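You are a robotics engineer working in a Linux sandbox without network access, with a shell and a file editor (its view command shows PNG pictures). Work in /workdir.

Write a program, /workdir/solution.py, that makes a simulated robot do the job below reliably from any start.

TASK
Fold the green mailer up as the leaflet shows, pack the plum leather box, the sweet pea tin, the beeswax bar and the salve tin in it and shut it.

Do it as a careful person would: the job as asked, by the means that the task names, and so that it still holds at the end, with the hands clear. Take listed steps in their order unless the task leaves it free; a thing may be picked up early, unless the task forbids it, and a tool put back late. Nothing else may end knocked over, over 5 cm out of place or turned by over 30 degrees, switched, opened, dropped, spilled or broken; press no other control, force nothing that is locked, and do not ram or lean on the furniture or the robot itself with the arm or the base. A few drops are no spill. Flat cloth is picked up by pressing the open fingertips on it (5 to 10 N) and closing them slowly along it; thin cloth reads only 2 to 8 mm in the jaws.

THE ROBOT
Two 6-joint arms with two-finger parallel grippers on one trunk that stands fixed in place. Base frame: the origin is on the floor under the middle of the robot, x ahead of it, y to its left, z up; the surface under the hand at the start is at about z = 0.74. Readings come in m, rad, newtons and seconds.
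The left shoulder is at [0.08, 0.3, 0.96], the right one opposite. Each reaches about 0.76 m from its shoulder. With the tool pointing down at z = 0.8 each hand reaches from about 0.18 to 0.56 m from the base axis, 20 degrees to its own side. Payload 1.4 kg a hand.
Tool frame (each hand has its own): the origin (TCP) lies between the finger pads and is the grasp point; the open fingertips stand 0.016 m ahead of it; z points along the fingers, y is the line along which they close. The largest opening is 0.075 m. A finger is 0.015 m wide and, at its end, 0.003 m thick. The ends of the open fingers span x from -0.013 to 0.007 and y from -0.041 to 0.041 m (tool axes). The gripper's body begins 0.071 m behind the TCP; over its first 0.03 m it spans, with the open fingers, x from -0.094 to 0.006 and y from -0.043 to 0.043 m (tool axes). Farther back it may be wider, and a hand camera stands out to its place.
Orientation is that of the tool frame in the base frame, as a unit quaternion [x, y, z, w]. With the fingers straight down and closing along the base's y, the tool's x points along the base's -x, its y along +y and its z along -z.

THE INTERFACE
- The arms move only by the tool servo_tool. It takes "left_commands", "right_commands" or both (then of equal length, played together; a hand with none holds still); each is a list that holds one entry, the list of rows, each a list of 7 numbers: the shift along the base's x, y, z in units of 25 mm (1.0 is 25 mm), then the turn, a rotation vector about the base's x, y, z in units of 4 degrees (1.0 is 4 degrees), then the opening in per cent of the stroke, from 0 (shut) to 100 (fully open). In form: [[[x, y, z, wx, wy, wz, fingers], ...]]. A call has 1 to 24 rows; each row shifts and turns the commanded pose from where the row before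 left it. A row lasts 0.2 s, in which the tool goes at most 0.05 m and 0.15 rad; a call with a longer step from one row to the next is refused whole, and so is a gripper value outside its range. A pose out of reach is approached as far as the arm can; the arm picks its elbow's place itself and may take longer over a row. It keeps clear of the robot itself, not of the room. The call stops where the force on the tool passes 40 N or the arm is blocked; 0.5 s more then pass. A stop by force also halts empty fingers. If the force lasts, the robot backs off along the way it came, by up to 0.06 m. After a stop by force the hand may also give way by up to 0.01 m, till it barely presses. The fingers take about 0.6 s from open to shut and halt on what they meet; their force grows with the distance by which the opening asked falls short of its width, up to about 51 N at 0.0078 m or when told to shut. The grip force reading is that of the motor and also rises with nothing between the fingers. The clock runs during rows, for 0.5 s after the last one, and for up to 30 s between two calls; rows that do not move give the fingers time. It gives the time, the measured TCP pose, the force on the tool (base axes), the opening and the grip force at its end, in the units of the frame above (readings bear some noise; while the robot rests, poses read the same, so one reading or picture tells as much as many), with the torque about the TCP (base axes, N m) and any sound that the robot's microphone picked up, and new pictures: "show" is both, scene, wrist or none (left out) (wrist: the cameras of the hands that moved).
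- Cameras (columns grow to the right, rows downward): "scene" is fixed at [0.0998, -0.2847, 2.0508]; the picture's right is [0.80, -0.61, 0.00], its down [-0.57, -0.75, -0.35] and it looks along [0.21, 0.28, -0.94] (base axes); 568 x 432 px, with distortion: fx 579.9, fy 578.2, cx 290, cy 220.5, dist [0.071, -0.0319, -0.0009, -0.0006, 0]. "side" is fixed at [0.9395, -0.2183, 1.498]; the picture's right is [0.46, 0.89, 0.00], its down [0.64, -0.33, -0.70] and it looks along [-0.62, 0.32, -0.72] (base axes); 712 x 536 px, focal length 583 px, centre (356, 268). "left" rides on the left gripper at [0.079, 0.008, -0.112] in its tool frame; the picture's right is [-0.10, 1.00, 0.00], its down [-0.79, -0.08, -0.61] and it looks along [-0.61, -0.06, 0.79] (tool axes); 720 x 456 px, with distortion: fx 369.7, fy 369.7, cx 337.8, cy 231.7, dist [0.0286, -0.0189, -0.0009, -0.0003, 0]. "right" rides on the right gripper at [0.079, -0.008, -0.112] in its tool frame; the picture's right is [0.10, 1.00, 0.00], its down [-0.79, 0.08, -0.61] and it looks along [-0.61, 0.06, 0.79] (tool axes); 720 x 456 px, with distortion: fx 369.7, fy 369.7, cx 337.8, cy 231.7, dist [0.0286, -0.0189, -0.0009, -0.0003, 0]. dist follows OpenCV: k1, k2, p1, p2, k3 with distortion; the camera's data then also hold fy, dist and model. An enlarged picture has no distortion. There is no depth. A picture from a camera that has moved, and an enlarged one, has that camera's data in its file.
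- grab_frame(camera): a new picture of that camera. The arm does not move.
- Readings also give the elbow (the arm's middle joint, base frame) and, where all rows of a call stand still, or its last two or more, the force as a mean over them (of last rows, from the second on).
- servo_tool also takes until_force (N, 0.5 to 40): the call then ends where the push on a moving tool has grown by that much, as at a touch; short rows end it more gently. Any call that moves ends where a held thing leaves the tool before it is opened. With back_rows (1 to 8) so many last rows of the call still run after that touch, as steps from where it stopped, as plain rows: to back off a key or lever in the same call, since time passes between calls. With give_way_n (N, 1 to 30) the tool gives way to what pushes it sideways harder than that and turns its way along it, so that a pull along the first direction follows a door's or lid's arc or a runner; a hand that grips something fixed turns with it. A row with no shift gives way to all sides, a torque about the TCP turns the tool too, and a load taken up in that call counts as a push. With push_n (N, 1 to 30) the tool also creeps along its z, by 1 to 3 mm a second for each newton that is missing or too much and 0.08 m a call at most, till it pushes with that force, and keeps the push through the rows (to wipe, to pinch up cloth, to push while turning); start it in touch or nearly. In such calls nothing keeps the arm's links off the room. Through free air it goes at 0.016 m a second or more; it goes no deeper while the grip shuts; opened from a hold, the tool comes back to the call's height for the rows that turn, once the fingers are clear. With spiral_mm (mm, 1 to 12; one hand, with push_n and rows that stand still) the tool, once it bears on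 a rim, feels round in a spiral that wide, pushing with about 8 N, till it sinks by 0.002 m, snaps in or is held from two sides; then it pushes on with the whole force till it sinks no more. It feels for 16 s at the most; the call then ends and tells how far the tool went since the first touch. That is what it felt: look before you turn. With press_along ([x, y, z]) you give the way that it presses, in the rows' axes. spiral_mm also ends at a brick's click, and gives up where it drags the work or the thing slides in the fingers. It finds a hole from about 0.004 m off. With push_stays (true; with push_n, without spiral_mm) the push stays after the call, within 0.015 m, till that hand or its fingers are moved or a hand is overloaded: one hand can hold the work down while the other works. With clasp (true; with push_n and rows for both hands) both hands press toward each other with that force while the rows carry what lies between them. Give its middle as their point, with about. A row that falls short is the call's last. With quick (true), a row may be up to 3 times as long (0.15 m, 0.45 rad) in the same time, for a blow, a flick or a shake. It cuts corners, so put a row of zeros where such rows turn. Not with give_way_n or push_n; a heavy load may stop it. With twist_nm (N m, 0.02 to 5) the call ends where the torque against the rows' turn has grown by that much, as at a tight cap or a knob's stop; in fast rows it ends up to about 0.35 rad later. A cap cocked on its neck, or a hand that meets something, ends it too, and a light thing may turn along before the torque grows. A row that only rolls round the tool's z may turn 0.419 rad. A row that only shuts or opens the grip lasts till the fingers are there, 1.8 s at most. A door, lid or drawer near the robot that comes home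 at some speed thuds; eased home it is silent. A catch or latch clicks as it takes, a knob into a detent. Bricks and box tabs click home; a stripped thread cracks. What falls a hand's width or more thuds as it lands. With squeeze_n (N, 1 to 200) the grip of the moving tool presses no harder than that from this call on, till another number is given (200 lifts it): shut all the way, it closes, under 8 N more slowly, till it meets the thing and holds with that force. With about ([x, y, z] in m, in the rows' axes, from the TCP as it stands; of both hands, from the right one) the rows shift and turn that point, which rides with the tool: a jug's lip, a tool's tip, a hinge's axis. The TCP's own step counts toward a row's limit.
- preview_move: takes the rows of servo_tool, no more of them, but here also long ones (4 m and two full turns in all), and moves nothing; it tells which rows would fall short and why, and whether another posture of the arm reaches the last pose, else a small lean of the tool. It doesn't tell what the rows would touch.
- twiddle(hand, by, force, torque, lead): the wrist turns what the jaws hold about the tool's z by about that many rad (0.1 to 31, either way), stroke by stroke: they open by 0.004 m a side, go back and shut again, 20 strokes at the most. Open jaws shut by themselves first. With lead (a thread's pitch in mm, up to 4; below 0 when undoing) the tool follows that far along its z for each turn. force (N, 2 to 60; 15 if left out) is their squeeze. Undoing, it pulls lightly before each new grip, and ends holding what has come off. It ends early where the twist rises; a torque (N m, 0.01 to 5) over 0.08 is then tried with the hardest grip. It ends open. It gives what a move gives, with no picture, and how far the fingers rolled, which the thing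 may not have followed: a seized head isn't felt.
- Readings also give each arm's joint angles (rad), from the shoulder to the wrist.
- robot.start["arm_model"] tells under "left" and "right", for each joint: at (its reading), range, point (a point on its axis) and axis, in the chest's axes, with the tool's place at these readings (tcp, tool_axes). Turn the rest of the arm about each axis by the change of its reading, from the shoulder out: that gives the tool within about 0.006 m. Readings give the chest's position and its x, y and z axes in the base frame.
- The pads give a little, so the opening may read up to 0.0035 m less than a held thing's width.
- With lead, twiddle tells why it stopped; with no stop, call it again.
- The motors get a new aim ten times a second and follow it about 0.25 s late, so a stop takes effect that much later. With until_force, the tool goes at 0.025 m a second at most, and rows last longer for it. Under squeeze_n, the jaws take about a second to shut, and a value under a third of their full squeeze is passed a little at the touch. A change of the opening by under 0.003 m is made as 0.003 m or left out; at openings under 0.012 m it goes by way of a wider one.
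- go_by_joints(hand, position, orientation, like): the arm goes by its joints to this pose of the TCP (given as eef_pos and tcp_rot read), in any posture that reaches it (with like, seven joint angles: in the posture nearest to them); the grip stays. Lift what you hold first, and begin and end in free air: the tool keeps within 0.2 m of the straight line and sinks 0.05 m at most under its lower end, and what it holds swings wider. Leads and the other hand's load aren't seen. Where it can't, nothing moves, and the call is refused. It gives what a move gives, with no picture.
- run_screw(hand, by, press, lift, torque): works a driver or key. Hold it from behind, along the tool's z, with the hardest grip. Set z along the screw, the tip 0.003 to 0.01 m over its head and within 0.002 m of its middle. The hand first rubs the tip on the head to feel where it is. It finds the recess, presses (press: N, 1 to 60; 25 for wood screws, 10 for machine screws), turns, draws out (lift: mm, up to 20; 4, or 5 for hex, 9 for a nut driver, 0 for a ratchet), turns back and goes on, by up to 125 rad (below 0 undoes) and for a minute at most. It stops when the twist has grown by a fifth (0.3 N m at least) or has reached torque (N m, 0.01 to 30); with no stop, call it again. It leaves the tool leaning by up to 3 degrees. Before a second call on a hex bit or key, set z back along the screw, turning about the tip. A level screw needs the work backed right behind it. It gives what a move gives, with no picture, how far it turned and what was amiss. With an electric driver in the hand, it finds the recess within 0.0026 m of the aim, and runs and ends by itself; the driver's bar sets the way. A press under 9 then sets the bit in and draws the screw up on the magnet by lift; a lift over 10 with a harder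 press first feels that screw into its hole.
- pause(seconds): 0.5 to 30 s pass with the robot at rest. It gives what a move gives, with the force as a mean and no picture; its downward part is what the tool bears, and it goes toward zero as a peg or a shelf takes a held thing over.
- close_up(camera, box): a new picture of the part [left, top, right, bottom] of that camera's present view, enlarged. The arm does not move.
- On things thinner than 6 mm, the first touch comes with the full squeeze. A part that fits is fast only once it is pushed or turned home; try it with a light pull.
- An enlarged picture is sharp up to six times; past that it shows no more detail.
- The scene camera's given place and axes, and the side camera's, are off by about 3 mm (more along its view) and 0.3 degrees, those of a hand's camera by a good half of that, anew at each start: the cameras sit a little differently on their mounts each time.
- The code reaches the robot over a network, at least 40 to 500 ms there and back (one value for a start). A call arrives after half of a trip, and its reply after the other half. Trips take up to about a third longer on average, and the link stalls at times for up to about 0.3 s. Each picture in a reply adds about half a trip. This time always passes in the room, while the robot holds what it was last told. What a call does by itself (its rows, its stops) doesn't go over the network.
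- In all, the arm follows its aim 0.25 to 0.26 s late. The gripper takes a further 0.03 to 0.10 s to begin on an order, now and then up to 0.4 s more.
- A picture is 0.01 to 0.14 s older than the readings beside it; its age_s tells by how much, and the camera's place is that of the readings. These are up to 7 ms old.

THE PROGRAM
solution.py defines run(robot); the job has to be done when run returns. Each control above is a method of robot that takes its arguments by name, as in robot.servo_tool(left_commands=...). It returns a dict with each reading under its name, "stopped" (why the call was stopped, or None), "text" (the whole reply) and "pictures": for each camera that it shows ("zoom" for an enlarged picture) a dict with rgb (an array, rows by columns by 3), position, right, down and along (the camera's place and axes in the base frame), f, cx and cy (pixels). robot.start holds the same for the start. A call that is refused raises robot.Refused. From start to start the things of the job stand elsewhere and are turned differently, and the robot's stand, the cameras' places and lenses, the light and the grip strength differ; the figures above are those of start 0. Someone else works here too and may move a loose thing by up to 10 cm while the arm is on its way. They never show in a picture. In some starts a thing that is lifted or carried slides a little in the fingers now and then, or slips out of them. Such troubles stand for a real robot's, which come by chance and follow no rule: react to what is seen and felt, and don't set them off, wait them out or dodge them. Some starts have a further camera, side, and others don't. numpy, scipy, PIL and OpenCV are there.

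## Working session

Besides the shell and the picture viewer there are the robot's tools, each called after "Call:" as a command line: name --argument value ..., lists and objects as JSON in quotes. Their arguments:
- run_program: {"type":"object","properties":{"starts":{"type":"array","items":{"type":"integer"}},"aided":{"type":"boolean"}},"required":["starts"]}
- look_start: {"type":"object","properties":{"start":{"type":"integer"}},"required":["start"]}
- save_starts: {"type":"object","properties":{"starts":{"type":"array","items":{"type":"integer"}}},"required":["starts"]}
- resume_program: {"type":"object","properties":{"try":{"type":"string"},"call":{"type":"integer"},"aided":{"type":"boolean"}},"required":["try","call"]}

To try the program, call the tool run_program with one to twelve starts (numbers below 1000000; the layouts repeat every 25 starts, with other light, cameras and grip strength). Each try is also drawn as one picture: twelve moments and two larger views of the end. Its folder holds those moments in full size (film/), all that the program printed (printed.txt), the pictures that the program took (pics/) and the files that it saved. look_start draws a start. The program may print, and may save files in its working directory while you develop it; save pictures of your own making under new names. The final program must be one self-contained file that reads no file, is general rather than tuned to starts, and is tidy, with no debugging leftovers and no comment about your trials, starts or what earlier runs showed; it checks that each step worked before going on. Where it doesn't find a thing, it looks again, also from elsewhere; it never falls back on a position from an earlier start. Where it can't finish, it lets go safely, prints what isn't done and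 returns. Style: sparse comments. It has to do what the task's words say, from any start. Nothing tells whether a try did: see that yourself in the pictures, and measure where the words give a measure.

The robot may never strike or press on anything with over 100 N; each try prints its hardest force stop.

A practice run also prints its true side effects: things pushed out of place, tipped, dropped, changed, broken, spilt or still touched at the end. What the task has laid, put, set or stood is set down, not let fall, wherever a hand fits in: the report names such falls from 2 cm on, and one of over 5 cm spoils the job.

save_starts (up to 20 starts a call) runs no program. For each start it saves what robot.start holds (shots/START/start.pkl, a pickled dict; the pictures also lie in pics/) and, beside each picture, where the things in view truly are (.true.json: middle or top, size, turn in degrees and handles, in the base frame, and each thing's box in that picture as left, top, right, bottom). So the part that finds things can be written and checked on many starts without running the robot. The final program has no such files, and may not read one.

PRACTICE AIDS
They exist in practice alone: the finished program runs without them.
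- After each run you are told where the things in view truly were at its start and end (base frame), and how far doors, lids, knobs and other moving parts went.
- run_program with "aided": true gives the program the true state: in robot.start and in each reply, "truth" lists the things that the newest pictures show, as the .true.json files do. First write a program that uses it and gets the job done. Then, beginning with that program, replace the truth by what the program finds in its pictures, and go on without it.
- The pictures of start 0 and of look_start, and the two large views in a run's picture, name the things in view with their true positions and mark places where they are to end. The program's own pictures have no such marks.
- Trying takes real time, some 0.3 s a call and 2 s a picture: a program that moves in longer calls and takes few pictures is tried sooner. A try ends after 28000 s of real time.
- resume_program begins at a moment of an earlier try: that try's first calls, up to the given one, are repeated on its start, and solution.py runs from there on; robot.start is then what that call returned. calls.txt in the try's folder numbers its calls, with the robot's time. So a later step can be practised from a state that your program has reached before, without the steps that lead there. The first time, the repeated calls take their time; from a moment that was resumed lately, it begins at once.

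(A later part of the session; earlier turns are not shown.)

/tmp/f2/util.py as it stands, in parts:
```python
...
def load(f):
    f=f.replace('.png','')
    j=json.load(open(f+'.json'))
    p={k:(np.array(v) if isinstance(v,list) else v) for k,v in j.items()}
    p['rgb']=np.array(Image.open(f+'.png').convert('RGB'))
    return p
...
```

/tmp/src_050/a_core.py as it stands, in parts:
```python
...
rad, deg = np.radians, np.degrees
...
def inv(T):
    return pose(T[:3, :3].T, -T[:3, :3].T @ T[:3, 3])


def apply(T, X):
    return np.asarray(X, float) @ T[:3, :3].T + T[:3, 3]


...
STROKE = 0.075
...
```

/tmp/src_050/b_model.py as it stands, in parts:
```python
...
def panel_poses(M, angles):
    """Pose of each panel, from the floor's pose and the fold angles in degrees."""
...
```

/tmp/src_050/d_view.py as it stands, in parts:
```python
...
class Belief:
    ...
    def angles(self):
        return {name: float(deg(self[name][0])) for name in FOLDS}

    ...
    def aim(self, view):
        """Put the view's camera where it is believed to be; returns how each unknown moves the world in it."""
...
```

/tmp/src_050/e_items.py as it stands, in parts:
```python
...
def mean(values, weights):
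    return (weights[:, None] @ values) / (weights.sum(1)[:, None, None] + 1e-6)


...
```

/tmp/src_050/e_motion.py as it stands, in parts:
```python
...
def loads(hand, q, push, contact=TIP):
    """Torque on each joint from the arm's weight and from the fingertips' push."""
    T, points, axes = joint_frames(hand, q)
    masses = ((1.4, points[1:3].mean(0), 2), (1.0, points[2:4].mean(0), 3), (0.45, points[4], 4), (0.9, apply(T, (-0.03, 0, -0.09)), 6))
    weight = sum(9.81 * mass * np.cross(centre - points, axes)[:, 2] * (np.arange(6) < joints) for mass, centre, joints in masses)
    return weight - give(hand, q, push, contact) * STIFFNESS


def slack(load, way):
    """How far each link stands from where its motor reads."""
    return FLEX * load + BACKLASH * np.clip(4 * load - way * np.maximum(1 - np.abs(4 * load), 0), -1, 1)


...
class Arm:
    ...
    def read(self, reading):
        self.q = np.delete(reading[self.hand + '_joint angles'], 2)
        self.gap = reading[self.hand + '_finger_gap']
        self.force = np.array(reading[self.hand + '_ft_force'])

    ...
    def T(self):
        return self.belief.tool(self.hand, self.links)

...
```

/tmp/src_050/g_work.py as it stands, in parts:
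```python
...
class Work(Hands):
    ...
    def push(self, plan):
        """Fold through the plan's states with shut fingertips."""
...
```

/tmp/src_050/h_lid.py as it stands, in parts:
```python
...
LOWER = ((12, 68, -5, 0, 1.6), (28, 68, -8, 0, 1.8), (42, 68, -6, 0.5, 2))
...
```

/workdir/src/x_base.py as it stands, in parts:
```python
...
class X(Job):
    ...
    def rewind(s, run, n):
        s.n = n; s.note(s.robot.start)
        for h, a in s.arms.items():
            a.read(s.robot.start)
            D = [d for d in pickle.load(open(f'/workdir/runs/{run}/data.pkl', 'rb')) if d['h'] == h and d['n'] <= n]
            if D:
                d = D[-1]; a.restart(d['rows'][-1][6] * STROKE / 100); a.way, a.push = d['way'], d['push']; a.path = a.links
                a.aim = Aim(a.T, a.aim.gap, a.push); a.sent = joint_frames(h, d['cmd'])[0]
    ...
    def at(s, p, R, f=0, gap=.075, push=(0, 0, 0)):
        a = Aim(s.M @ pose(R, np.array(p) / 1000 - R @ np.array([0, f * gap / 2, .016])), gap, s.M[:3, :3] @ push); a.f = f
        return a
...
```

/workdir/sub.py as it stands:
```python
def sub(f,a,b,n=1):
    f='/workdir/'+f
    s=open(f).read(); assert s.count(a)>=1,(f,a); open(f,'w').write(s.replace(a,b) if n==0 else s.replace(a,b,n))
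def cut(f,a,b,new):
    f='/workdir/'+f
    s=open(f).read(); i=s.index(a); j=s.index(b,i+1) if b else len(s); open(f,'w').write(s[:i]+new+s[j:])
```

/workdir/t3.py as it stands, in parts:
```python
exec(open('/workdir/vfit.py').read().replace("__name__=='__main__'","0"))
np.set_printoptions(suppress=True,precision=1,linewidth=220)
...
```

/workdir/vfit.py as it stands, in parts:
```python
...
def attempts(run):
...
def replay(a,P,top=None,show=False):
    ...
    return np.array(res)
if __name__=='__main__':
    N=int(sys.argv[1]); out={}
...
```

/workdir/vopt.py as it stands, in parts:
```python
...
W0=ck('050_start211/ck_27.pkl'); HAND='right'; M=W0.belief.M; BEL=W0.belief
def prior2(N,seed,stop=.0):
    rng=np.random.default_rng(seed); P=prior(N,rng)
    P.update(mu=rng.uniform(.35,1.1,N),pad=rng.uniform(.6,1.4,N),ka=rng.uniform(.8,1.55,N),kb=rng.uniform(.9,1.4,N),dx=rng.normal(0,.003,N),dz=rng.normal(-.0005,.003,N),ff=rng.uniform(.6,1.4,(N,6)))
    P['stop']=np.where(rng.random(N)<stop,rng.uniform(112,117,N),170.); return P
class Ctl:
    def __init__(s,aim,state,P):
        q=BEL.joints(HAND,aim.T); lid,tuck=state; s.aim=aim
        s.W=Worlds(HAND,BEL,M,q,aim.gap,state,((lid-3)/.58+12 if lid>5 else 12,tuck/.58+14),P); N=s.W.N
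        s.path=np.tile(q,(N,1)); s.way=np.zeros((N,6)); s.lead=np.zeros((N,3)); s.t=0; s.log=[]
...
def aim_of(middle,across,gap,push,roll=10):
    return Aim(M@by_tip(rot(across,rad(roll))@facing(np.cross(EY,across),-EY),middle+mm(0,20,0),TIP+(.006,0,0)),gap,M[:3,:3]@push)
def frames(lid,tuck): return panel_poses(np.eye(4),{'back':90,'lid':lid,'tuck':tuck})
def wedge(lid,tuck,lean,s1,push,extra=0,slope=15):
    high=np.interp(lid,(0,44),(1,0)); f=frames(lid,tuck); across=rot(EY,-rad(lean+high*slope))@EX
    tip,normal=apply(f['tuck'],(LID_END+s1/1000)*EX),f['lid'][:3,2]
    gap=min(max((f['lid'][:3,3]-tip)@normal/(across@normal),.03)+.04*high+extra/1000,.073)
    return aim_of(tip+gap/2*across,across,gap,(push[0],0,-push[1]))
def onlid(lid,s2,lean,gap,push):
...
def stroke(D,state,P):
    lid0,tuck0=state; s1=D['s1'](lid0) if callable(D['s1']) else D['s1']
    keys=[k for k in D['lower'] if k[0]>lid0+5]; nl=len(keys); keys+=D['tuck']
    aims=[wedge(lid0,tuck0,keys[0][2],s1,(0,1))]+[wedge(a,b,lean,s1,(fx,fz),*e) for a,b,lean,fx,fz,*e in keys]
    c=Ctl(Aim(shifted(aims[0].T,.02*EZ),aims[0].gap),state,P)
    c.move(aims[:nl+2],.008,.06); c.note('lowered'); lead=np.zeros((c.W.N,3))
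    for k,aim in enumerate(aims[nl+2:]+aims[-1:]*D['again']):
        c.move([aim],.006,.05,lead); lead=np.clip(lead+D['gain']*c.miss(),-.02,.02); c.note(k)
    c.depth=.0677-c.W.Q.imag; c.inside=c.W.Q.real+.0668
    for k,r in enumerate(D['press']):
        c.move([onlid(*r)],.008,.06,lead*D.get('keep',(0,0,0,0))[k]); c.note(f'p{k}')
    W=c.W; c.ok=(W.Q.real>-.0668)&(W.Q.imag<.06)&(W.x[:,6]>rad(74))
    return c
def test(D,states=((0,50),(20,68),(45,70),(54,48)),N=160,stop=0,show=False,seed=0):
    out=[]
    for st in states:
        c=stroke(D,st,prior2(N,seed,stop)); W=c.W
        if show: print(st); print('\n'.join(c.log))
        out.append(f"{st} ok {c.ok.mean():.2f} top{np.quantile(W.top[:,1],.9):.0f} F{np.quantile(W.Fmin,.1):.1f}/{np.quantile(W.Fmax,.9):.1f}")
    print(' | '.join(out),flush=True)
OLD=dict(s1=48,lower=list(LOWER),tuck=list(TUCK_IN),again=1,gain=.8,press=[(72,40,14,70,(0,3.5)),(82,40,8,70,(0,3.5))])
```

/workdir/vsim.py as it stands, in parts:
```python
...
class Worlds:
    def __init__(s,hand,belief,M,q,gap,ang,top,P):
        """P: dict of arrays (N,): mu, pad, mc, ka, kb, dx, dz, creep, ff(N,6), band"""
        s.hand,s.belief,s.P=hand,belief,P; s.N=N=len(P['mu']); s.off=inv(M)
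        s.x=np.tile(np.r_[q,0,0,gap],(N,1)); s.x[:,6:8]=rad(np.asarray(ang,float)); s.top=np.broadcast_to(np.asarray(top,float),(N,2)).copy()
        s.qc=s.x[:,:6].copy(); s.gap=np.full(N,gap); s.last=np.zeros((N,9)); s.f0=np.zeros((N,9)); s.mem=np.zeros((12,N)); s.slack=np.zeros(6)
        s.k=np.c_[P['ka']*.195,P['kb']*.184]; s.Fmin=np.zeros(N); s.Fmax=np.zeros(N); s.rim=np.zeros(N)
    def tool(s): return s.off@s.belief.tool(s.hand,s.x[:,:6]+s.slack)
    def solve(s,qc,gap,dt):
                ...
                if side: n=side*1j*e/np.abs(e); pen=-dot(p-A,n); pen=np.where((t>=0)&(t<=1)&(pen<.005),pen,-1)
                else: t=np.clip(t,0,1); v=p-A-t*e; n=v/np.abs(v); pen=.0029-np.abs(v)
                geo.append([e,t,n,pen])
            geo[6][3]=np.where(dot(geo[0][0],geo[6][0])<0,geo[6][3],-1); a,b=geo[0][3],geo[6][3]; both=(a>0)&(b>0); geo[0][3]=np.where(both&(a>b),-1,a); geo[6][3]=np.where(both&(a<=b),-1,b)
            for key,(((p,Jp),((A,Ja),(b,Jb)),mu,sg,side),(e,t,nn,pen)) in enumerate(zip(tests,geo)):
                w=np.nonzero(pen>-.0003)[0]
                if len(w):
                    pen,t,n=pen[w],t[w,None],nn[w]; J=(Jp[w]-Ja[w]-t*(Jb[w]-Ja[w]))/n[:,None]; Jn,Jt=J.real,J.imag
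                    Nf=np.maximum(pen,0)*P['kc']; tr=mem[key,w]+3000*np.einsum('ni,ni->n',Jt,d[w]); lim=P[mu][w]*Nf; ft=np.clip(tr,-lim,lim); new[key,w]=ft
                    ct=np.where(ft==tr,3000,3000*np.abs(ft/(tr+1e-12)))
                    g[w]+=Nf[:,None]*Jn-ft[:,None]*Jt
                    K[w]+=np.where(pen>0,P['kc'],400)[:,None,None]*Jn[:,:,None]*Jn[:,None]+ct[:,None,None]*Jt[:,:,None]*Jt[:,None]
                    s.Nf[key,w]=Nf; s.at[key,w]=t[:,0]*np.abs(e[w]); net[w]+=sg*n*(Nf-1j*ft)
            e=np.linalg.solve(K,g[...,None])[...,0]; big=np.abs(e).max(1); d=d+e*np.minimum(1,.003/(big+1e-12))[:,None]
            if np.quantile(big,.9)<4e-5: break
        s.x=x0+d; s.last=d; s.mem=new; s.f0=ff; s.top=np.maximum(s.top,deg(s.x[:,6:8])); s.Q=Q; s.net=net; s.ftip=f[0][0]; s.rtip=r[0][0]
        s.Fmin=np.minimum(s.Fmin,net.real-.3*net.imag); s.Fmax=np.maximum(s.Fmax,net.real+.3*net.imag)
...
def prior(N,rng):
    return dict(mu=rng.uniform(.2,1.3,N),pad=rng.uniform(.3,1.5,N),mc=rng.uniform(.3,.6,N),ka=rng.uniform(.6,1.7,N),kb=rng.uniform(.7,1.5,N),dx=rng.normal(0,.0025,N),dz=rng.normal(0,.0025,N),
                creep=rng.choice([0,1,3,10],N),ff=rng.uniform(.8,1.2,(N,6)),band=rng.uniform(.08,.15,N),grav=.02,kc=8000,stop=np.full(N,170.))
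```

```bash
cd /workdir; cat > t4.py <<'E'
exec(open('/workdir/vopt.py').read())
P=prior2(2,0)
for k,v in dict(mu=.6,pad=1,ka=1,kb=1.1,creep=0,dx=0,dz=0,ff=1).items(): P[k][:]=v
go=Worlds.go
def g2(s,*a):
    go(s,*a); print(deg(s.x[0,6:8]),np.round(s.ftip[0]*1000),np.round(s.Q[0]*1000),s.Nf[:,0],s.at[0,0]*1000,s.mem[0,0].round(1))
Worlds.go=g2
D=dict(OLD); D['tuck']=D['tuck'][:1]; D['press']=[]; D['again']=0
stroke(D,(0,50),P)
E
python3 t4.py; grep -A3 "shut right" runs/050_start211/log.txt | head -8 | cut -c1-120
```

```text
[ 0. 50.] (10+225j) (16+236j) [0. 0. 0. 0. 0. 0. 0. 0. 0. 0. 0. 0.] 0.0 0.0
[ 0. 50.] (12+218j) (16+236j) [0. 0. 0. 0. 0. 0. 0. 0. 0. 0. 0. 0.] 0.0 0.0
[ 0. 50.] (11+214j) (16+236j) [0. 0. 0. 0. 0. 0. 0. 0. 0. 0. 0. 0.] 0.0 0.0
[ 0. 50.] (7+212j) (16+236j) [0. 0. 0. 0. 0. 0. 0. 0. 0. 0. 0. 0.] 0.0 0.0
[ 0. 50.] (3+209j) (16+236j) [0. 0. 0. 0. 0. 0. 0. 0. 0. 0. 0. 0.] 0.0 0.0
[ 0. 50.] (-1+207j) (16+236j) [0. 0. 0. 0. 0. 0. 0. 0. 0. 0. 0. 0.] 0.0 0.0
[ 0. 50.] (-4+204j) (16+236j) [0. 0. 0. 0. 0. 0. 0. 0. 0. 0. 0. 0.] 0.0 0.0
[ 0. 50.] (-8+202j) (16+236j) [0. 0. 0. 0. 0. 0. 0. 0. 0. 0. 0. 0.] 0.0 0.0
[ 1. 50.] (-13+196j) (13+235j) [0.  0.  0.  0.1 0.  0.  0.  0.  0.  0.  0.  0. ] 0.0 0.0
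[ 2.4 50. ] (-15+196j) (9+234j) [0.  0.  0.  1.2 0.  0.  0.  0.  0.  0.  0.  0. ] 0.0 0.0
[ 4.6 50. ] (-19+196j) (3+232j) [0.  0.  0.  2.3 0.  0.  0.  0.  0.  0.  0.  0. ] 0.0 0.0
[ 7. 50.] (-23+196j) (-4+229j) [0.  0.  0.  3.5 0.  0.  0.  0.  0.  0.  0.  0. ] 0.0 0.0
[ 9.9 50. ] (-29+196j) (-12+225j) [0.  0.  0.  4.7 0.  0.  0.  0.  0.  0.  0.  0. ] 0.0 0.0
[14.1 50. ] (-37+195j) (-23+219j) [0.  0.  0.  5.8 0.  0.  0.  0.  0.  0.  0.  0. ] 0.0 0.0
[19. 50.] (-43+185j) (-35+211j) [0.  1.3 0.  0.  0.  0.  0.  0.  0.  0.  0.  0. ] 0.0 0.0
[22.7 50. ] (-45+171j) (-44+204j) [0.  1.5 0.  0.  0.  0.  0.  0.  0.  0.  0.  0. ] 0.0 0.0
[26.4 50. ] (-47+160j) (-53+197j) [0.  1.6 0.  0.  0.  0.  0.  0.  0.  0.  0.  0. ] 0.0 0.0
[29.9 50. ] (-51+154j) (-60+190j) [0.  1.7 0.  0.  0.  0.  0.  0.  0.  0.  0.  0. ] 0.0 0.0
[33.5 50. ] (-54+147j) (-68+181j) [0.  1.8 0.  0.  0.  0.  0.  0.  0.  0.  0.  0. ] 0.0 0.0
[34. 50.] (-51+137j) (-69+180j) [0.  1.5 0.  0.  0.  0.  0.  0.  0.  0.  0.  0. ] 0.0 0.0
[34. 50.] (-48+127j) (-69+180j) [0.  1.3 0.  0.  0.  0.  0.  0.  0.  0.  0.  0. ] 0.0 0.0
   shut right 15 0 (0, 30, 10, -1) [73, 73, 73, 67, 69, 71, 62, 57, 53, 58, 70, 70, 70]
   shut right 25 0 (-20, 20, 10, -1) [73, 73, 73, 65, 68, 71, 62, 57, 53, 58, 70, 70, 70]
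   shut right 35 0 (-20, 10, 10, -1) [73, 73, 73, 64, 68, 71, 62, 57, 53, 58, 70, 70, 70]
434 778s r [61, 27, 277] e[0, 2, -5] F[-6, -7, -4] g72  
   LOOK [63, 55] 435 778s dM [0.9, -2.9] -0.1  Lbe:90 Lfe:90(85) Linner:89 Louter:90 Ltop:90 Lwing:89 Rbe:90(83) Rfe:90?
436 780s r [72, 26, 253] e[0, 0, -6] F[5, 5, 3] g72  
```

```bash
cd /workdir; python3 - <<'E'
from sub import *
sub('vopt.py',"extra=0,slope=15","extra=0,slope=25")
sub('vopt.py',"return aim_of(tip+gap/2*across,across,gap,(push[0],0,-push[1]))","return aim_of(tip+gap/2*across,across,gap,(push[0],0,-push[1]),np.interp(lid,(0,50),(25,10)))")
E
cat > t4.py <<'E'
exec(open('/workdir/vopt.py').read())
t=time.time(); test(OLD,((0,50),),show=True); print(time.time()-t); test(OLD); test(OLD,stop=1)
E
export OMP_NUM_THREADS=1 OPENBLAS_NUM_THREADS=1; python3 t4.py
```

```text
(0, 50)
lowered: lid[46 50 55] tuck[67 74 81] s1[33 40 46] past 0.00 rear 0.03 rim 0.00 fw 0.00 Fx[1 2 2] Fz[-3 -2 -2] miss[-2  1  4][-3  2  6] g71
0: lid[47 53 60] tuck[81 90 99] s1[31 40 47] past 0.00 rear 0.05 rim 0.00 fw 0.00 Fx[3 4 4] Fz[-3 -3 -2] miss[-2  3  8][-4  2  8] g62
1: lid[48 54 61] tuck[ 94 102 113] s1[31 41 50] past 0.00 rear 0.14 rim 0.01 fw 0.00 Fx[3 5 6] Fz[-3 -3 -2] miss[-2  3  9][-1  2  4] g57
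2: lid[49 56 62] tuck[ 98 112 119] s1[33 43 52] past 0.00 rear 0.33 rim 0.03 fw 0.00 Fx[3 5 7] Fz[-3 -3 -2] miss[-2  3  9][-2  2  5] g53
3: lid[59 67 73] tuck[ 93 112 122] s1[37 45 56] past 0.01 rear 0.72 rim 0.08 fw 0.00 Fx[2 5 9] Fz[-4 -2 -1] miss[-4  1  9][-5  2  5] g58
4: lid[59 66 73] tuck[ 93 113 123] s1[36 45 56] past 0.01 rear 0.71 rim 0.07 fw 0.00 Fx[2 5 8] Fz[-5 -2 -1] miss[-5  0  9][-3  1  4] g58
p0: lid[63 67 74] tuck[ 59 103 103] s1[34 43 47] past 0.01 rear 1.00 rim 0.76 fw 0.00 Fx[-3 -2 -1] Fz[-3 -2 -1] miss[-14 -11   0][-4  0  4] g70
p1: lid[72 78 86] tuck[ 58  98 101] s1 past 0.01 rear 1.00 rim 0.80 fw 0.00 Fx[-2 -1  0] Fz[-4 -3 -2] miss[-14  -9   0][-7 -1  4] g70
(0, 50) ok 0.68 top120 F-2.6/6.7
4.587723016738892
(0, 50) ok 0.68 top120 F-2.6/6.7 | (20, 68) ok 0.79 top131 F-2.2/4.0 | (45, 70) ok 0.94 top135 F-2.5/4.1 | (54, 48) ok 0.16 top109 F-1.6/8.9
(0, 50) ok 0.72 top116 F-2.6/6.9 | (20, 68) ok 0.82 top131 F-2.2/4.9 | (45, 70) ok 0.96 top135 F-2.5/4.9 | (54, 48) ok 0.16 top109 F-1.6/8.9
```

```bash
cd /workdir; cat > t4.py <<'E'
exec(open('/workdir/vfit.py').read().replace("__name__=='__main__'","0"))
exec(open('/workdir/vopt.py').read().split('\n',1)[1])
P=prior2(2,0)
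for k,v in dict(mu=.6,pad=1,ka=1,kb=1.1,creep=0,dx=0,dz=0,ff=1).items(): P[k][:]=v
go=Worlds.go; cnt=[0]
def g2(s,*a):
    go(s,*a); cnt[0]+=1
    if cnt[0]%2 and cnt[0]<30: print(deg(s.x[0,6:8]),np.round(s.ftip[0]*1000),s.Nf[:2,0],round(s.at[0,0]*1000),s.mem[0,0].round(1))
Worlds.go=g2
D=dict(OLD); D['tuck']=D['tuck'][:1]; D['press']=[]; D['again']=0
stroke(D,(0,50),P); cnt[0]=0; print()
a=attempts('050_start211')[0]; a['obs']=a['obs'][:1]; print(a['start']); replay(a,P)
E
python3 t4.py
```

```text
[ 0. 50.] (30+241j) [0. 0.] 0 0.0
[ 0.9 50.1] (27+227j) [0.6 0. ] 44 -0.4
[ 4.8 55.9] (15+219j) [1.1 0. ] 43 -0.5
[ 9.2 59.9] (3+212j) [1.5 0. ] 43 -0.3
[14.8 62.7] (-11+203j) [1.7 0. ] 42 -0.1
[20.6 62.9] (-24+195j) [1.7 0. ] 42 -0.1
[26.2 62.8] (-35+185j) [1.5 0. ] 41 0.1
[31.5 62.8] (-45+176j) [1.3 0. ] 41 0.3
[37.3 62.8] (-54+164j) [1.4 0. ] 40 0.2
[42.9 62.8] (-62+152j) [1.3 0. ] 39 0.3
[49.6 65.6] (-69+136j) [1.9 0. ] 38 -0.6

(434, -1.0, 50.0, 0.9)
[-1. 50.] (43+243j) [0. 0.] 0 0.0
[ 0.1 50. ] (27+229j) [0.3 0. ] 47 -0.1
[ 4.8 54.9] (12+222j) [1. 0.] 46 -0.3
[ 9.6 59.6] (-1+213j) [1.3 0. ] 46 -0.2
[16.3 61.6] (-20+203j) [1.4 0. ] 48 -0.0
[21.9 62. ] (-32+194j) [1.3 0. ] 48 0.1
[27.2 62. ] (-43+184j) [1.1 0. ] 47 0.3
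[31.9 62.2] (-52+175j) [1.5 0. ] 47 -0.0
[37.5 63.1] (-61+162j) [1.6 0. ] 47 -0.0
[41.1 71. ] (-64+148j) [2.3 0. ] 46 -0.4
[45.9 84.8] (-64+128j) [3.4 0. ] 46 -0.2
```

```bash
cd /workdir; python3 - <<'E'
from sub import *
f='vsim.py'
sub(f,"tr=mem[key,w]+3000*np.einsum('ni,ni->n',Jt,d[w]);","du=np.einsum('ni,ni->n',Jt,d[w]); du=np.where((s.was[key,w]>0)&(side!=0),-side*(t[:,0]*np.abs(e[w])-s.at0[key,w]),du); tr=mem[key,w]+3000*du;")
sub(f,"s.x=x0+d; s.last=d;","s.was,s.at0=s.Nf,s.at; s.x=x0+d; s.last=d;")
sub(f,"s.slack=np.zeros(6)","s.slack=np.zeros(6); s.was=np.zeros((12,N)); s.at0=np.zeros((12,N))")
E
python3 t4.py | awk 'NR%2'; cat > t5.py <<'E'
exec(open('/workdir/vopt.py').read())
t=time.time(); test(OLD,((0,50),),show=True); print(time.time()-t); test(OLD); test(OLD,stop=1)
E
export OMP_NUM_THREADS=1 OPENBLAS_NUM_THREADS=1; python3 t5.py
```

```text
[ 0. 50.] (30+241j) [0. 0.] 0 0.0
[ 4.5 56.5] (15+219j) [1.2 0. ] 44 -0.5
[14.1 64.2] (-11+203j) [1.8 0. ] 44 -0.2
[25.2 64.6] (-36+186j) [1.6 0. ] 44 -0.0
[36.1 64.6] (-56+165j) [1.6 0. ] 44 0.0
[47.3 69.8] (-70+136j) [2.1 0. ] 44 -0.7
(434, -1.0, 50.0, 0.9)
[ 0.1 50. ] (27+229j) [0.3 0. ] 47 -0.1
[ 9.1 60.8] (-2+213j) [1.4 0. ] 47 -0.2
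[21.2 63.3] (-33+194j) [1.4 0. ] 49 0.0
[31.  64.1] (-52+175j) [1.6 0. ] 49 -0.1
[39.9 73. ] (-65+148j) [2.3 0. ] 49 -0.5
(0, 50)
lowered: lid[44 48 53] tuck[71 77 84] s1[38 44 49] past 0.00 rear 0.12 rim 0.00 fw 0.00 Fx[1 2 2] Fz[-3 -2 -2] miss[-2  1  5][-3  1  6] g71
0: lid[45 51 57] tuck[ 85  93 101] s1[36 44 50] past 0.00 rear 0.17 rim 0.00 fw 0.00 Fx[3 3 4] Fz[-3 -3 -2] miss[-3  2  8][-4  2  7] g62
1: lid[46 52 58] tuck[ 97 105 115] s1[36 45 51] past 0.00 rear 0.32 rim 0.00 fw 0.00 Fx[3 4 6] Fz[-3 -3 -2] miss[-3  1  7][-2  1  4] g57
2: lid[47 53 59] tuck[104 113 120] s1[40 46 53] past 0.00 rear 0.57 rim 0.02 fw 0.00 Fx[2 4 6] Fz[-4 -3 -2] miss[-4  2  4][-3  1  3] g53
3: lid[58 65 70] tuck[103 114 122] s1[41 47 58] past 0.00 rear 0.89 rim 0.04 fw 0.00 Fx[2 4 7] Fz[-5 -2 -1] miss[-3  1  3][-5  0  4] g58
4: lid[59 65 70] tuck[104 114 123] s1[41 47 57] past 0.01 rear 0.86 rim 0.04 fw 0.01 Fx[2 4 8] Fz[-5 -2 -1] miss[-3  0  3][-3  0  3] g58
p0: lid[62 66 72] tuck[ 71 103 103] s1[38 43 49] past 0.01 rear 1.00 rim 0.76 fw 0.00 Fx[-3 -2 -1] Fz[-3 -2 -1] miss[-15 -12  -2][-5 -1  3] g70
p1: lid[72 78 85] tuck[ 66  98 102] s1[28 29 31] past 0.01 rear 1.00 rim 0.78 fw 0.00 Fx[-2 -1 -1] Fz[-4 -3 -2] miss[-14  -9  -1][-8 -1  4] g70
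(0, 50) ok 0.67 top120 F-2.7/6.0
5.728688716888428
(0, 50) ok 0.67 top120 F-2.7/6.0 | (20, 68) ok 0.76 top131 F-2.6/4.0 | (45, 70) ok 0.94 top135 F-2.6/4.2 | (54, 48) ok 0.15 top108 F-1.6/8.9
(0, 50) ok 0.73 top116 F-2.7/6.5 | (20, 68) ok 0.78 top131 F-2.6/4.8 | (45, 70) ok 0.95 top135 F-2.6/4.8 | (54, 48) ok 0.15 top108 F-1.6/8.9
```

```bash
cd /workdir; python3 - <<'E'
from sub import *
sub('vopt.py',"s.W=Worlds(HAND,BEL,M,q,aim.gap,state,((lid-3)/.58+12 if lid>5 else 12,tuck/.58+14),P)","ang=np.array(state)+P['a0']*((1 if lid<5 else .6),1); s.W=Worlds(HAND,BEL,M,q,aim.gap,ang,np.c_[(ang[:,0]-2)/.58+12,ang[:,1]/.58+14],P)")
sub('vopt.py',"    P['stop']=","    P['a0']=rng.normal((-.7,0),(1.5,3),(N,2)); P['mu']=np.where(P['creep']>0,P['mu'],P['mu']*.75+.09)\n    P['stop']=")
E
cat > t5.py <<'E'
exec(open('/workdir/vopt.py').read())
ST=((0,50),(22,68),(47,69))
test(OLD,ST)
A=dict(s1=lambda l:np.interp(l,(0,45),(40,46)),lower=list(LOWER),
  tuck=[(45,80,-2,2,2.4),(46,96,6,3.8,2.7),(47,110,12,4.6,2.8),(58,113,21,4.2,3),(71,113,32,4,3)],again=0,gain=.8,
  press=[(76,46,20,52,(1,3.5)),(84,46,8,62,(0,4)),(90,46,2,70,(0,7))])
test(A,ST,show=True); test(A,ST,stop=1)
E
export OMP_NUM_THREADS=1 OPENBLAS_NUM_THREADS=1; python3 t5.py
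```

```text
(0, 50) ok 0.69 top121 F-2.7/5.7 | (22, 68) ok 0.74 top138 F-2.6/3.8 | (47, 69) ok 0.97 top140 F-2.6/4.8
(0, 50)
lowered: lid[40 45 51] tuck[67 76 84] s1[31 39 43] past 0.00 rear 0.38 rim 0.00 fw 0.00 Fx[2 2 3] Fz[-3 -3 -2] miss[-3  2  6][-5 -1  4] g59
0: lid[40 45 53] tuck[ 81  94 102] s1[29 39 43] past 0.00 rear 0.28 rim 0.00 fw 0.00 Fx[3 4 5] Fz[-4 -3 -3] miss[-4  2  8][-6 -1  5] g54
1: lid[40 45 53] tuck[ 95 110 119] s1[30 40 46] past 0.00 rear 0.53 rim 0.00 fw 0.00 Fx[3 4 7] Fz[-4 -4 -3] miss[-6 -1  9][-5 -1  2] g48
2: lid[50 57 66] tuck[ 96 112 123] s1[31 40 49] past 0.00 rear 0.92 rim 0.04 fw 0.00 Fx[2 4 7] Fz[-5 -3 -2] miss[-5  1 10][-5  1  8] g49
3: lid[66 71 77] tuck[ 88 110 122] s1[32 39 47] past 0.00 rear 0.97 rim 0.10 fw 0.11 Fx[ 1  4 10] Fz[-5 -3 -2] miss[-4  2 10][-4  2  7] g50
p0: lid[69 75 83] tuck[ 67 101 114] s1[22 29 38] past 0.00 rear 0.99 rim 0.63 fw 0.20 Fx[0 1 2] Fz[-5 -3 -2] miss[-5  0  9][-6  0  7] g52
p1: lid[79 86 89] tuck[57 93 98] s1 past 0.00 rear 1.00 rim 0.97 fw 0.00 Fx[-1  0  0] Fz[-4 -3 -2] miss[-5 -1  4][-2  3  7] g62
p2: lid[87 90 91] tuck[50 89 89] s1 past 0.00 rear 1.00 rim 1.00 fw 0.00 Fx[-1  0  1] Fz[-8 -6 -4] miss[-4 -1  3][-3  3  7] g70
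(22, 68)
lowered: lid[39 42 46] tuck[84 89 94] s1[38 43 47] past 0.00 rear 0.44 rim 0.00 fw 0.00 Fx[1 1 2] Fz[-3 -2 -2] miss[-8 -4 -1][-3  1  5] g64
0: lid[39 42 47] tuck[101 106 111] s1[39 45 49] past 0.00 rear 0.06 rim 0.00 fw 0.00 Fx[2 2 3] Fz[-3 -2 -2] miss[-10  -6  -2][-5  0  4] g58
1: lid[38 43 48] tuck[110 114 120] s1[41 46 51] past 0.00 rear 0.47 rim 0.00 fw 0.00 Fx[2 3 4] Fz[-3 -3 -2] miss[-7 -3  0][-4 -2  0] g52
2: lid[49 54 60] tuck[109 115 121] s1[42 47 52] past 0.00 rear 0.93 rim 0.00 fw 0.00 Fx[1 2 4] Fz[-3 -3 -2] miss[-5 -1  3][-6 -2  4] g52
3: lid[65 69 73] tuck[105 113 120] s1[42 45 50] past 0.00 rear 0.99 rim 0.01 fw 0.06 Fx[0 2 4] Fz[-4 -2 -2] miss[-1  1  4][-4  0  4] g53
p0: lid[66 73 78] tuck[100 103 118] s1[26 31 39] past 0.00 rear 1.00 rim 0.34 fw 0.15 Fx[0 1 1] Fz[-4 -3 -2] miss[-7 -2  1][-7 -1  4] g52
p1: lid[80 85 88] tuck[91 94 98] s1[20 20 20] past 0.00 rear 1.00 rim 0.99 fw 0.02 Fx[-1 -1  0] Fz[-3 -2 -2] miss[-5 -2  1][-2  3  7] g62
p2: lid[90 90 90] tuck[88 89 89] s1 past 0.00 rear 1.00 rim 0.99 fw 0.00 Fx[-1  0  0] Fz[-8 -6 -4] miss[-5 -1  1][-2  3  7] g70
(47, 69)
lowered: lid[45 48 51] tuck[75 81 87] s1[32 39 43] past 0.00 rear 0.04 rim 0.00 fw 0.00 Fx[1 2 2] Fz[-1 -1  0] miss[-5 -1  2][1 5 9] g68
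0: lid[46 49 53] tuck[ 93 100 107] s1[30 38 42] past 0.00 rear 0.00 rim 0.00 fw 0.00 Fx[2 3 4] Fz[-2 -1 -1] miss[-6 -2  2][-1  4  8] g62
1: lid[47 50 54] tuck[104 110 117] s1[30 39 42] past 0.00 rear 0.00 rim 0.00 fw 0.00 Fx[3 4 5] Fz[-2 -2 -1] miss[-1  1  5][-1  1  3] g55
2: lid[58 62 66] tuck[104 111 117] s1[32 40 44] past 0.00 rear 0.07 rim 0.01 fw 0.00 Fx[2 3 5] Fz[-2 -1 -1] miss[1 3 6][1 3 6] g55
3: lid[69 73 77] tuck[105 111 116] s1[33 42 47] past 0.00 rear 0.39 rim 0.01 fw 0.28 Fx[2 3 5] Fz[-2 -1  0] miss[0 2 5][-3  1  5] g57
p0: lid[69 73 78] tuck[100 107 119] s1[26 31 38] past 0.00 rear 1.00 rim 0.15 fw 0.07 Fx[0 0 1] Fz[-4 -2 -2] miss[-7 -4  1][-5  0  5] g52
p1: lid[81 85 88] tuck[91 94 98] s1[19 20 21] past 0.00 rear 1.00 rim 0.97 fw 0.04 Fx[-1 -1  0] Fz[-3 -2 -2] miss[-6 -3  0][-2  3  7] g62
p2: lid[90 90 90] tuck[89 89 89] s1[16 17 17] past 0.00 rear 1.00 rim 0.97 fw 0.03 Fx[-1  0  0] Fz[-7 -6 -4] miss[-6 -3  1][-3  3  7] g70
(0, 50) ok 0.91 top121 F-0.7/6.6 | (22, 68) ok 1.00 top138 F-0.4/3.3 | (47, 69) ok 0.99 top140 F-0.7/4.4
(0, 50) ok 0.91 top115 F-0.7/7.0 | (22, 68) ok 1.00 top138 F-0.4/4.0 | (47, 69) ok 0.99 top140 F-0.7/4.6
```

```bash
cd /workdir; cat > t6.py <<'E'
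exec(open('/workdir/vfit.py').read().replace("__name__=='__main__'","0"))
for s in (200,201,205,208,210,211,213,215,217,220,223):
    run=f'050_start{s}'; a=attempts(run)[0]
    w=ck(f"{run}/ck_{a['k']:02d}.pkl"); w2=ck(f"{run}/ck_{a['k']+1:02d}.pkl"); hand={'l':'left','r':'right'}[a['obs'][0][1]]; D={d['n']:d for d in pickle.load(open(f"runs/{run}/data.pkl",'rb')) if d['h']==hand}
    row=[]
    for n,h,lid,tuck,*_ in a['obs'][:5]:
        d=D[n]; T=inv(w.trueM)@w.belief.tool(hand,d['q']+slack(loads(hand,d['q'],d['push']),d['way'])); gap=d['rows'][-1][6]*STROKE/100
        j=-np.sign(T[0,1]); fr=panel_poses(np.eye(4),{'back':91,'lid':lid,'tuck':tuck}); x=-.006*np.sign(T[2,0])
        p=apply(inv(fr['tuck'])@T,(x,j*gap/2,.016))*1000; r=apply(inv(fr['lid'])@T,(x,-j*gap/2,.016))*1000
        row.append(f"{lid:.0f}/{tuck:.0f} s{p[0]-263.5:.0f} n{p[2]:.0f} r{r[2]:.0f}")
    print(s,hand[0],a['start'][1:],{k:round(w.belief.angles[k]) for k in('back','lid','tuck')},' | '.join(row))
E
python3 t6.py
```

```text
200 r (-1.0, 50.0, 1.6) {'back': 88, 'lid': 1, 'tuck': 48} 47/86 s44 n-5 r-2 | 50/103 s43 n-5 r-3 | 52/118 s42 n-6 r-5 | 51/124 s50 n-5 r1 | 47/127 s72 n-1 r5
201 l (-1.0, 56.0, 3.0) {'back': 88, 'lid': -1, 'tuck': 54} 43/94 s53 n-6 r3 | 46/111 s50 n-6 r-1 | 48/118 s51 n-7 r0 | 47/125 s57 n-8 r4 | 48/127 s70 n-5 r6
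205 r (-1.0, 52.0, -0.4) {'back': 88, 'lid': 0, 'tuck': 52} 47/88 s41 n-2 r-5 | 50/105 s43 n-1 r-5 | 53/115 s40 n-0 r-8 | 50/123 s53 n-1 r1 | 47/128 s74 n1 r4
208 r (-1.0, 50.0, 1.2) {'back': 89, 'lid': -1, 'tuck': 50} 46/84 s47 n1 r-0 | 48/102 s47 n1 r-3 | 49/112 s47 n1 r-3 | 52/117 s50 n0 r1 | 57/122 s60 n-0 r2
210 r (-1.0, 51.0, 1.3) {'back': 87, 'lid': 1, 'tuck': 50} 45/86 s48 n-2 r1 | 48/103 s46 n-3 r-2 | 51/115 s46 n-3 r-2 | 50/122 s53 n-3 r2 | 45/126 s75 n4 r4
211 r (-1.0, 50.0, 0.9) {'back': 88, 'lid': 0, 'tuck': 49} 47/86 s48 n-2 r1 | 50/102 s46 n-1 r-1 | 51/114 s46 n-1 r-3 | 50/120 s53 n-2 r2 | 47/127 s71 n-1 r4
213 l (-1.0, 53.0, -1.3) {'back': 88, 'lid': 0, 'tuck': 52} 39/96 s55 n-2 r1 | 40/113 s58 n-2 r1 | 41/119 s61 n-2 r3 | 45/122 s59 n-2 r3 | 54/123 s63 n-2 r2
215 r (-1.0, 50.0, -4.8) {'back': 87, 'lid': -1, 'tuck': 49} 7/71 s79 n91 r34 | 10/79 s75 n84 r29 | 16/78 s71 n80 r31 | 22/76 s67 n76 r31 | 31/86 s82 n67 r30
217 l (-1.0, 43.0, -0.9) {'back': 89, 'lid': -1, 'tuck': 43} 46/86 s45 n-1 r-2 | 49/103 s45 n0 r-4 | 50/114 s45 n1 r-6 | 54/115 s47 n1 r-1 | 64/115 s50 n1 r0
220 r (-1.0, 52.0, 0.3) {'back': 87, 'lid': 1, 'tuck': 51} 41/94 s54 n-2 r2 | 43/110 s53 n-2 r-1 | 43/120 s59 n-2 r2 | 44/126 s60 n-4 r3 | 48/123 s72 n2 r6
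223 r (-1.0, 53.0, -3.7) {'back': 88, 'lid': 0, 'tuck': 52} 44/89 s49 n1 r-0 | 49/102 s45 n2 r-3 | 50/115 s45 n1 r-6 | 48/123 s55 n1 r-0 | 54/127 s64 n-2 r1
```

```bash
cd /workdir; python3 - <<'E'
from sub import *
sub('vopt.py',"dx=rng.normal(0,.003,N)","dx=rng.normal(BIAS[0],.003,N)")
sub('vopt.py',"def prior2(","BIAS=[0,0]\ndef prior2(")
sub('vopt.py',"rng.normal((-.7,0),(1.5,3),(N,2))","rng.normal((-.7+BIAS[1],0),(1.5,3),(N,2))")
sub('vopt.py',"F{np.quantile(W.Fmin,.1):.1f}","past{c.past:.2f} F{np.quantile(W.Fmin,.1):.1f}")
sub('vopt.py',"    c.depth=","    c.past=np.mean(c.W.Nf[6]>.1); c.depth=")
E
cat > t5.py <<'E'
exec(open('/workdir/vopt.py').read())
BIAS[:]=.005,-3
test(OLD,((0,50),),show=True)
E
export OMP_NUM_THREADS=1 OPENBLAS_NUM_THREADS=1; python3 t5.py
```

```text
(0, 50)
lowered: lid[39 46 51] tuck[74 82 91] s1[39 46 51] past 0.00 rear 0.26 rim 0.00 fw 0.00 Fx[2 2 3] Fz[-4 -2 -2] miss[-2  4  9][-5  1  5] g71
0: lid[35 48 56] tuck[ 87  98 111] s1[38 46 53] past 0.00 rear 0.26 rim 0.01 fw 0.00 Fx[2 3 5] Fz[-3 -3 -2] miss[-6  3 11][-5  2  7] g62
1: lid[38 49 56] tuck[ 95 114 121] s1[40 48 56] past 0.01 rear 0.19 rim 0.01 fw 0.00 Fx[2 4 6] Fz[-3 -3 -2] miss[-8  0  5][-3  1  4] g57
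2: lid[40 51 57] tuck[ 96 120 127] s1[43 49 59] past 0.01 rear 0.46 rim 0.01 fw 0.00 Fx[1 4 6] Fz[-3 -3 -2] miss[-5  1  3][-4  1  3] g53
3: lid[44 63 70] tuck[ 91 120 127] s1[44 51 60] past 0.11 rear 0.82 rim 0.01 fw 0.00 Fx[0 4 5] Fz[-4 -2 -1] miss[-12   0   3][-12   0   4] g58
4: lid[45 62 69] tuck[ 91 120 126] s1[44 51 60] past 0.12 rear 0.82 rim 0.01 fw 0.00 Fx[-1  3  6] Fz[-4 -2 -1] miss[-10  -1   2][-8  0  4] g58
p0: lid[44 64 70] tuck[ 73 103 110] s1[39 45 52] past 0.09 rear 0.96 rim 0.49 fw 0.00 Fx[-4 -2 -1] Fz[-4 -2 -1] miss[-27 -12   0][-13  -1   6] g70
p1: lid[40 78 84] tuck[ 67  97 112] s1[27 30 46] past 0.08 rear 0.96 rim 0.53 fw 0.01 Fx[-3 -1  0] Fz[-7 -3 -2] miss[-33  -9   1][-22  -1   7] g70
(0, 50) ok 0.46 top127 past0.12 F-3.2/5.4
```

```bash
cd /workdir; export OMP_NUM_THREADS=1 OPENBLAS_NUM_THREADS=1; sed -i 's/creep=rng.choice(\[0,1,3,10\],N)/creep=rng.choice([0,0,1,4],N)/; s/mu=rng.uniform(.2,1.3,N)/mu=rng.uniform(.15,1.,N)/; s/ka=rng.uniform(.6,1.7,N),kb=rng.uniform(.7,1.5,N)/ka=rng.uniform(.6,1.5,N),kb=rng.uniform(.8,1.4,N)/' vsim.py; (timeout 570 python3 vfit.py 1500 fa.pkl 050_start200:0 050_start220:0 050_start208:0 050_start213:0 050_start217:0  050_start210:0 > fa.txt 2>&1 &) ; timeout 570 python3 vfit.py 1500 fb.pkl 050_start211:0 050_start205:0 050_start223:0 048_start104:0 048_start126:0 050_start201:0; sleep 10; cat fa.txt
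```

```text
050_start211:0 8 54s best 0.90 2.43 mu 0.34±0.14 pad 1.11±0.23 ka 1.10±0.20 kb 1.14±0.16 creep 0.40±1.02 dx 0.44±2.22 dz -0.88±2.44
050_start205:0 7 32s best 0.49 2.26 mu 0.36±0.15 pad 1.00±0.31 ka 0.97±0.20 kb 1.09±0.17 creep 0.93±1.57 dx 0.71±1.92 dz -1.77±2.47
050_start223:0 6 30s best 0.27 0.95 mu 0.43±0.13 pad 0.88±0.32 ka 1.05±0.23 kb 1.13±0.11 creep 1.77±1.75 dx -0.01±1.94 dz -0.78±2.16
048_start104:0 8 40s best 1.14 1.55 mu 0.87±0.08 pad 0.87±0.33 ka 1.22±0.16 kb 1.11±0.16 creep 0.43±0.80 dx -0.31±2.36 dz -2.02±1.89
048_start126:0 6 37s best 0.80 1.14 mu 0.86±0.10 pad 0.91±0.33 ka 1.31±0.12 kb 1.11±0.17 creep 0.80±0.98 dx -0.49±2.33 dz -1.21±2.05
050_start201:0 8 48s best 2.76 14.26 mu 0.53±0.27 pad 1.07±0.27 ka 1.18±0.22 kb 1.00±0.14 creep 1.37±1.76 dx 0.84±2.95 dz 1.00±2.35
050_start200:0 7 41s best 0.87 2.61 mu 0.37±0.17 pad 1.09±0.25 ka 1.09±0.19 kb 1.17±0.16 creep 1.23±1.71 dx 0.40±1.86 dz -0.86±2.13
050_start220:0 7 38s best 1.21 2.52 mu 0.53±0.20 pad 1.04±0.32 ka 1.33±0.14 kb 1.03±0.14 creep 1.37±1.76 dx 1.43±2.38 dz -0.20±1.75
050_start208:0 5 34s best 0.23 0.71 mu 0.37±0.15 pad 0.80±0.29 ka 1.07±0.21 kb 1.15±0.13 creep 1.63±1.83 dx -0.26±2.16 dz -0.99±1.77
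050_start213:0 6 32s best 0.40 0.71 mu 0.65±0.18 pad 1.02±0.30 ka 1.24±0.17 kb 0.99±0.12 creep 1.87±1.67 dx 1.34±1.63 dz 1.21±1.50
050_start217:0 5 29s best 0.21 0.32 mu 0.69±0.19 pad 0.81±0.35 ka 1.03±0.21 kb 1.04±0.09 creep 1.13±1.63 dx 0.21±1.53 dz -0.36±1.11
050_start210:0 7 33s best 0.61 1.45 mu 0.38±0.14 pad 1.03±0.28 ka 1.08±0.20 kb 1.10±0.14 creep 0.63±1.35 dx 0.95±2.06 dz -0.57±1.90
```

```bash
cd /workdir; python3 - <<'E'
from sub import *
sub('vopt.py',"P['mu']=np.where(P['creep']>0,P['mu'],P['mu']*.75+.09)","P['mu']=np.where(rng.random(N)<.6,rng.uniform(.3,.5,N),rng.uniform(.5,1,N)); P['ka']=rng.uniform(.85,1.45,N); P['kb']=rng.uniform(.9,1.35,N)")
E
cat > t5.py <<'E'
exec(open('/workdir/vopt.py').read())
BIAS[:]=.005,-3
test(OLD,((0,50),))
BIAS[:]=.002,0
ST=((0,50),(22,68),(47,69))
PR=[(76,46,20,52,(1,3.5)),(84,46,8,62,(0,4)),(90,46,2,70,(0,7))]
A=dict(s1=lambda l:np.interp(l,(0,45),(40,46)),lower=list(LOWER),
  tuck=[(45,80,-2,2,2.4),(46,96,6,3.8,2.7),(47,110,12,4.6,2.8),(58,113,21,4.2,3),(71,113,32,4,3)],again=0,gain=.8,press=PR)
test(A,ST[:1],show=True,N=300); test(A,ST); test(A,ST,stop=1)
E
export OMP_NUM_THREADS=1 OPENBLAS_NUM_THREADS=1; python3 t5.py
```

```text
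(0, 50) ok 0.45 top129 past0.24 F-3.6/4.9
(0, 50)
lowered: lid[40 45 51] tuck[69 78 86] s1[30 38 43] past 0.00 rear 0.29 rim 0.00 fw 0.00 Fx[1 2 3] Fz[-4 -3 -2] miss[-3  2  8][-5  0  5] g59
0: lid[40 45 52] tuck[ 85  95 104] s1[30 38 43] past 0.00 rear 0.14 rim 0.00 fw 0.00 Fx[3 4 5] Fz[-4 -3 -3] miss[-5  2  9][-6 -1  5] g54
1: lid[39 45 52] tuck[103 113 122] s1[31 40 49] past 0.00 rear 0.27 rim 0.00 fw 0.00 Fx[3 4 7] Fz[-4 -4 -3] miss[-7 -1  7][-4 -1  2] g48
2: lid[47 57 65] tuck[105 114 128] s1[33 41 53] past 0.01 rear 0.92 rim 0.01 fw 0.00 Fx[2 4 7] Fz[-5 -3 -2] miss[-9  1  7][-6  1  8] g49
3: lid[63 70 77] tuck[105 113 126] s1[32 40 52] past 0.01 rear 0.98 rim 0.01 fw 0.06 Fx[1 4 8] Fz[-4 -3 -2] miss[-5  2  5][-4  2  7] g50
p0: lid[68 75 78] tuck[ 99 101 116] s1[26 29 37] past 0.01 rear 1.00 rim 0.55 fw 0.20 Fx[0 1 2] Fz[-4 -3 -2] miss[-4  1  4][-5  1  5] g52
p1: lid[80 85 88] tuck[91 94 98] s1[17 19 28] past 0.00 rear 1.00 rim 0.97 fw 0.02 Fx[-1  0  0] Fz[-4 -3 -2] miss[-5 -1  2][-2  3  7] g62
p2: lid[90 90 90] tuck[88 89 89] s1[12 14 15] past 0.00 rear 1.00 rim 0.99 fw 0.01 Fx[-1  0  1] Fz[-8 -6 -4] miss[-5 -1  2][-2  3  7] g70
(0, 50) ok 0.99 top126 past0.01 F-0.6/6.7
(0, 50) ok 0.94 top128 past0.02 F-0.7/6.9 | (22, 68) ok 0.99 top138 past0.01 F-0.3/3.3 | (47, 69) ok 0.96 top140 past0.01 F-0.5/5.5
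(0, 50) ok 0.96 top116 past0.00 F-0.7/7.4 | (22, 68) ok 1.00 top138 past0.00 F-0.3/5.1 | (47, 69) ok 0.95 top140 past0.00 F-0.5/5.9
```

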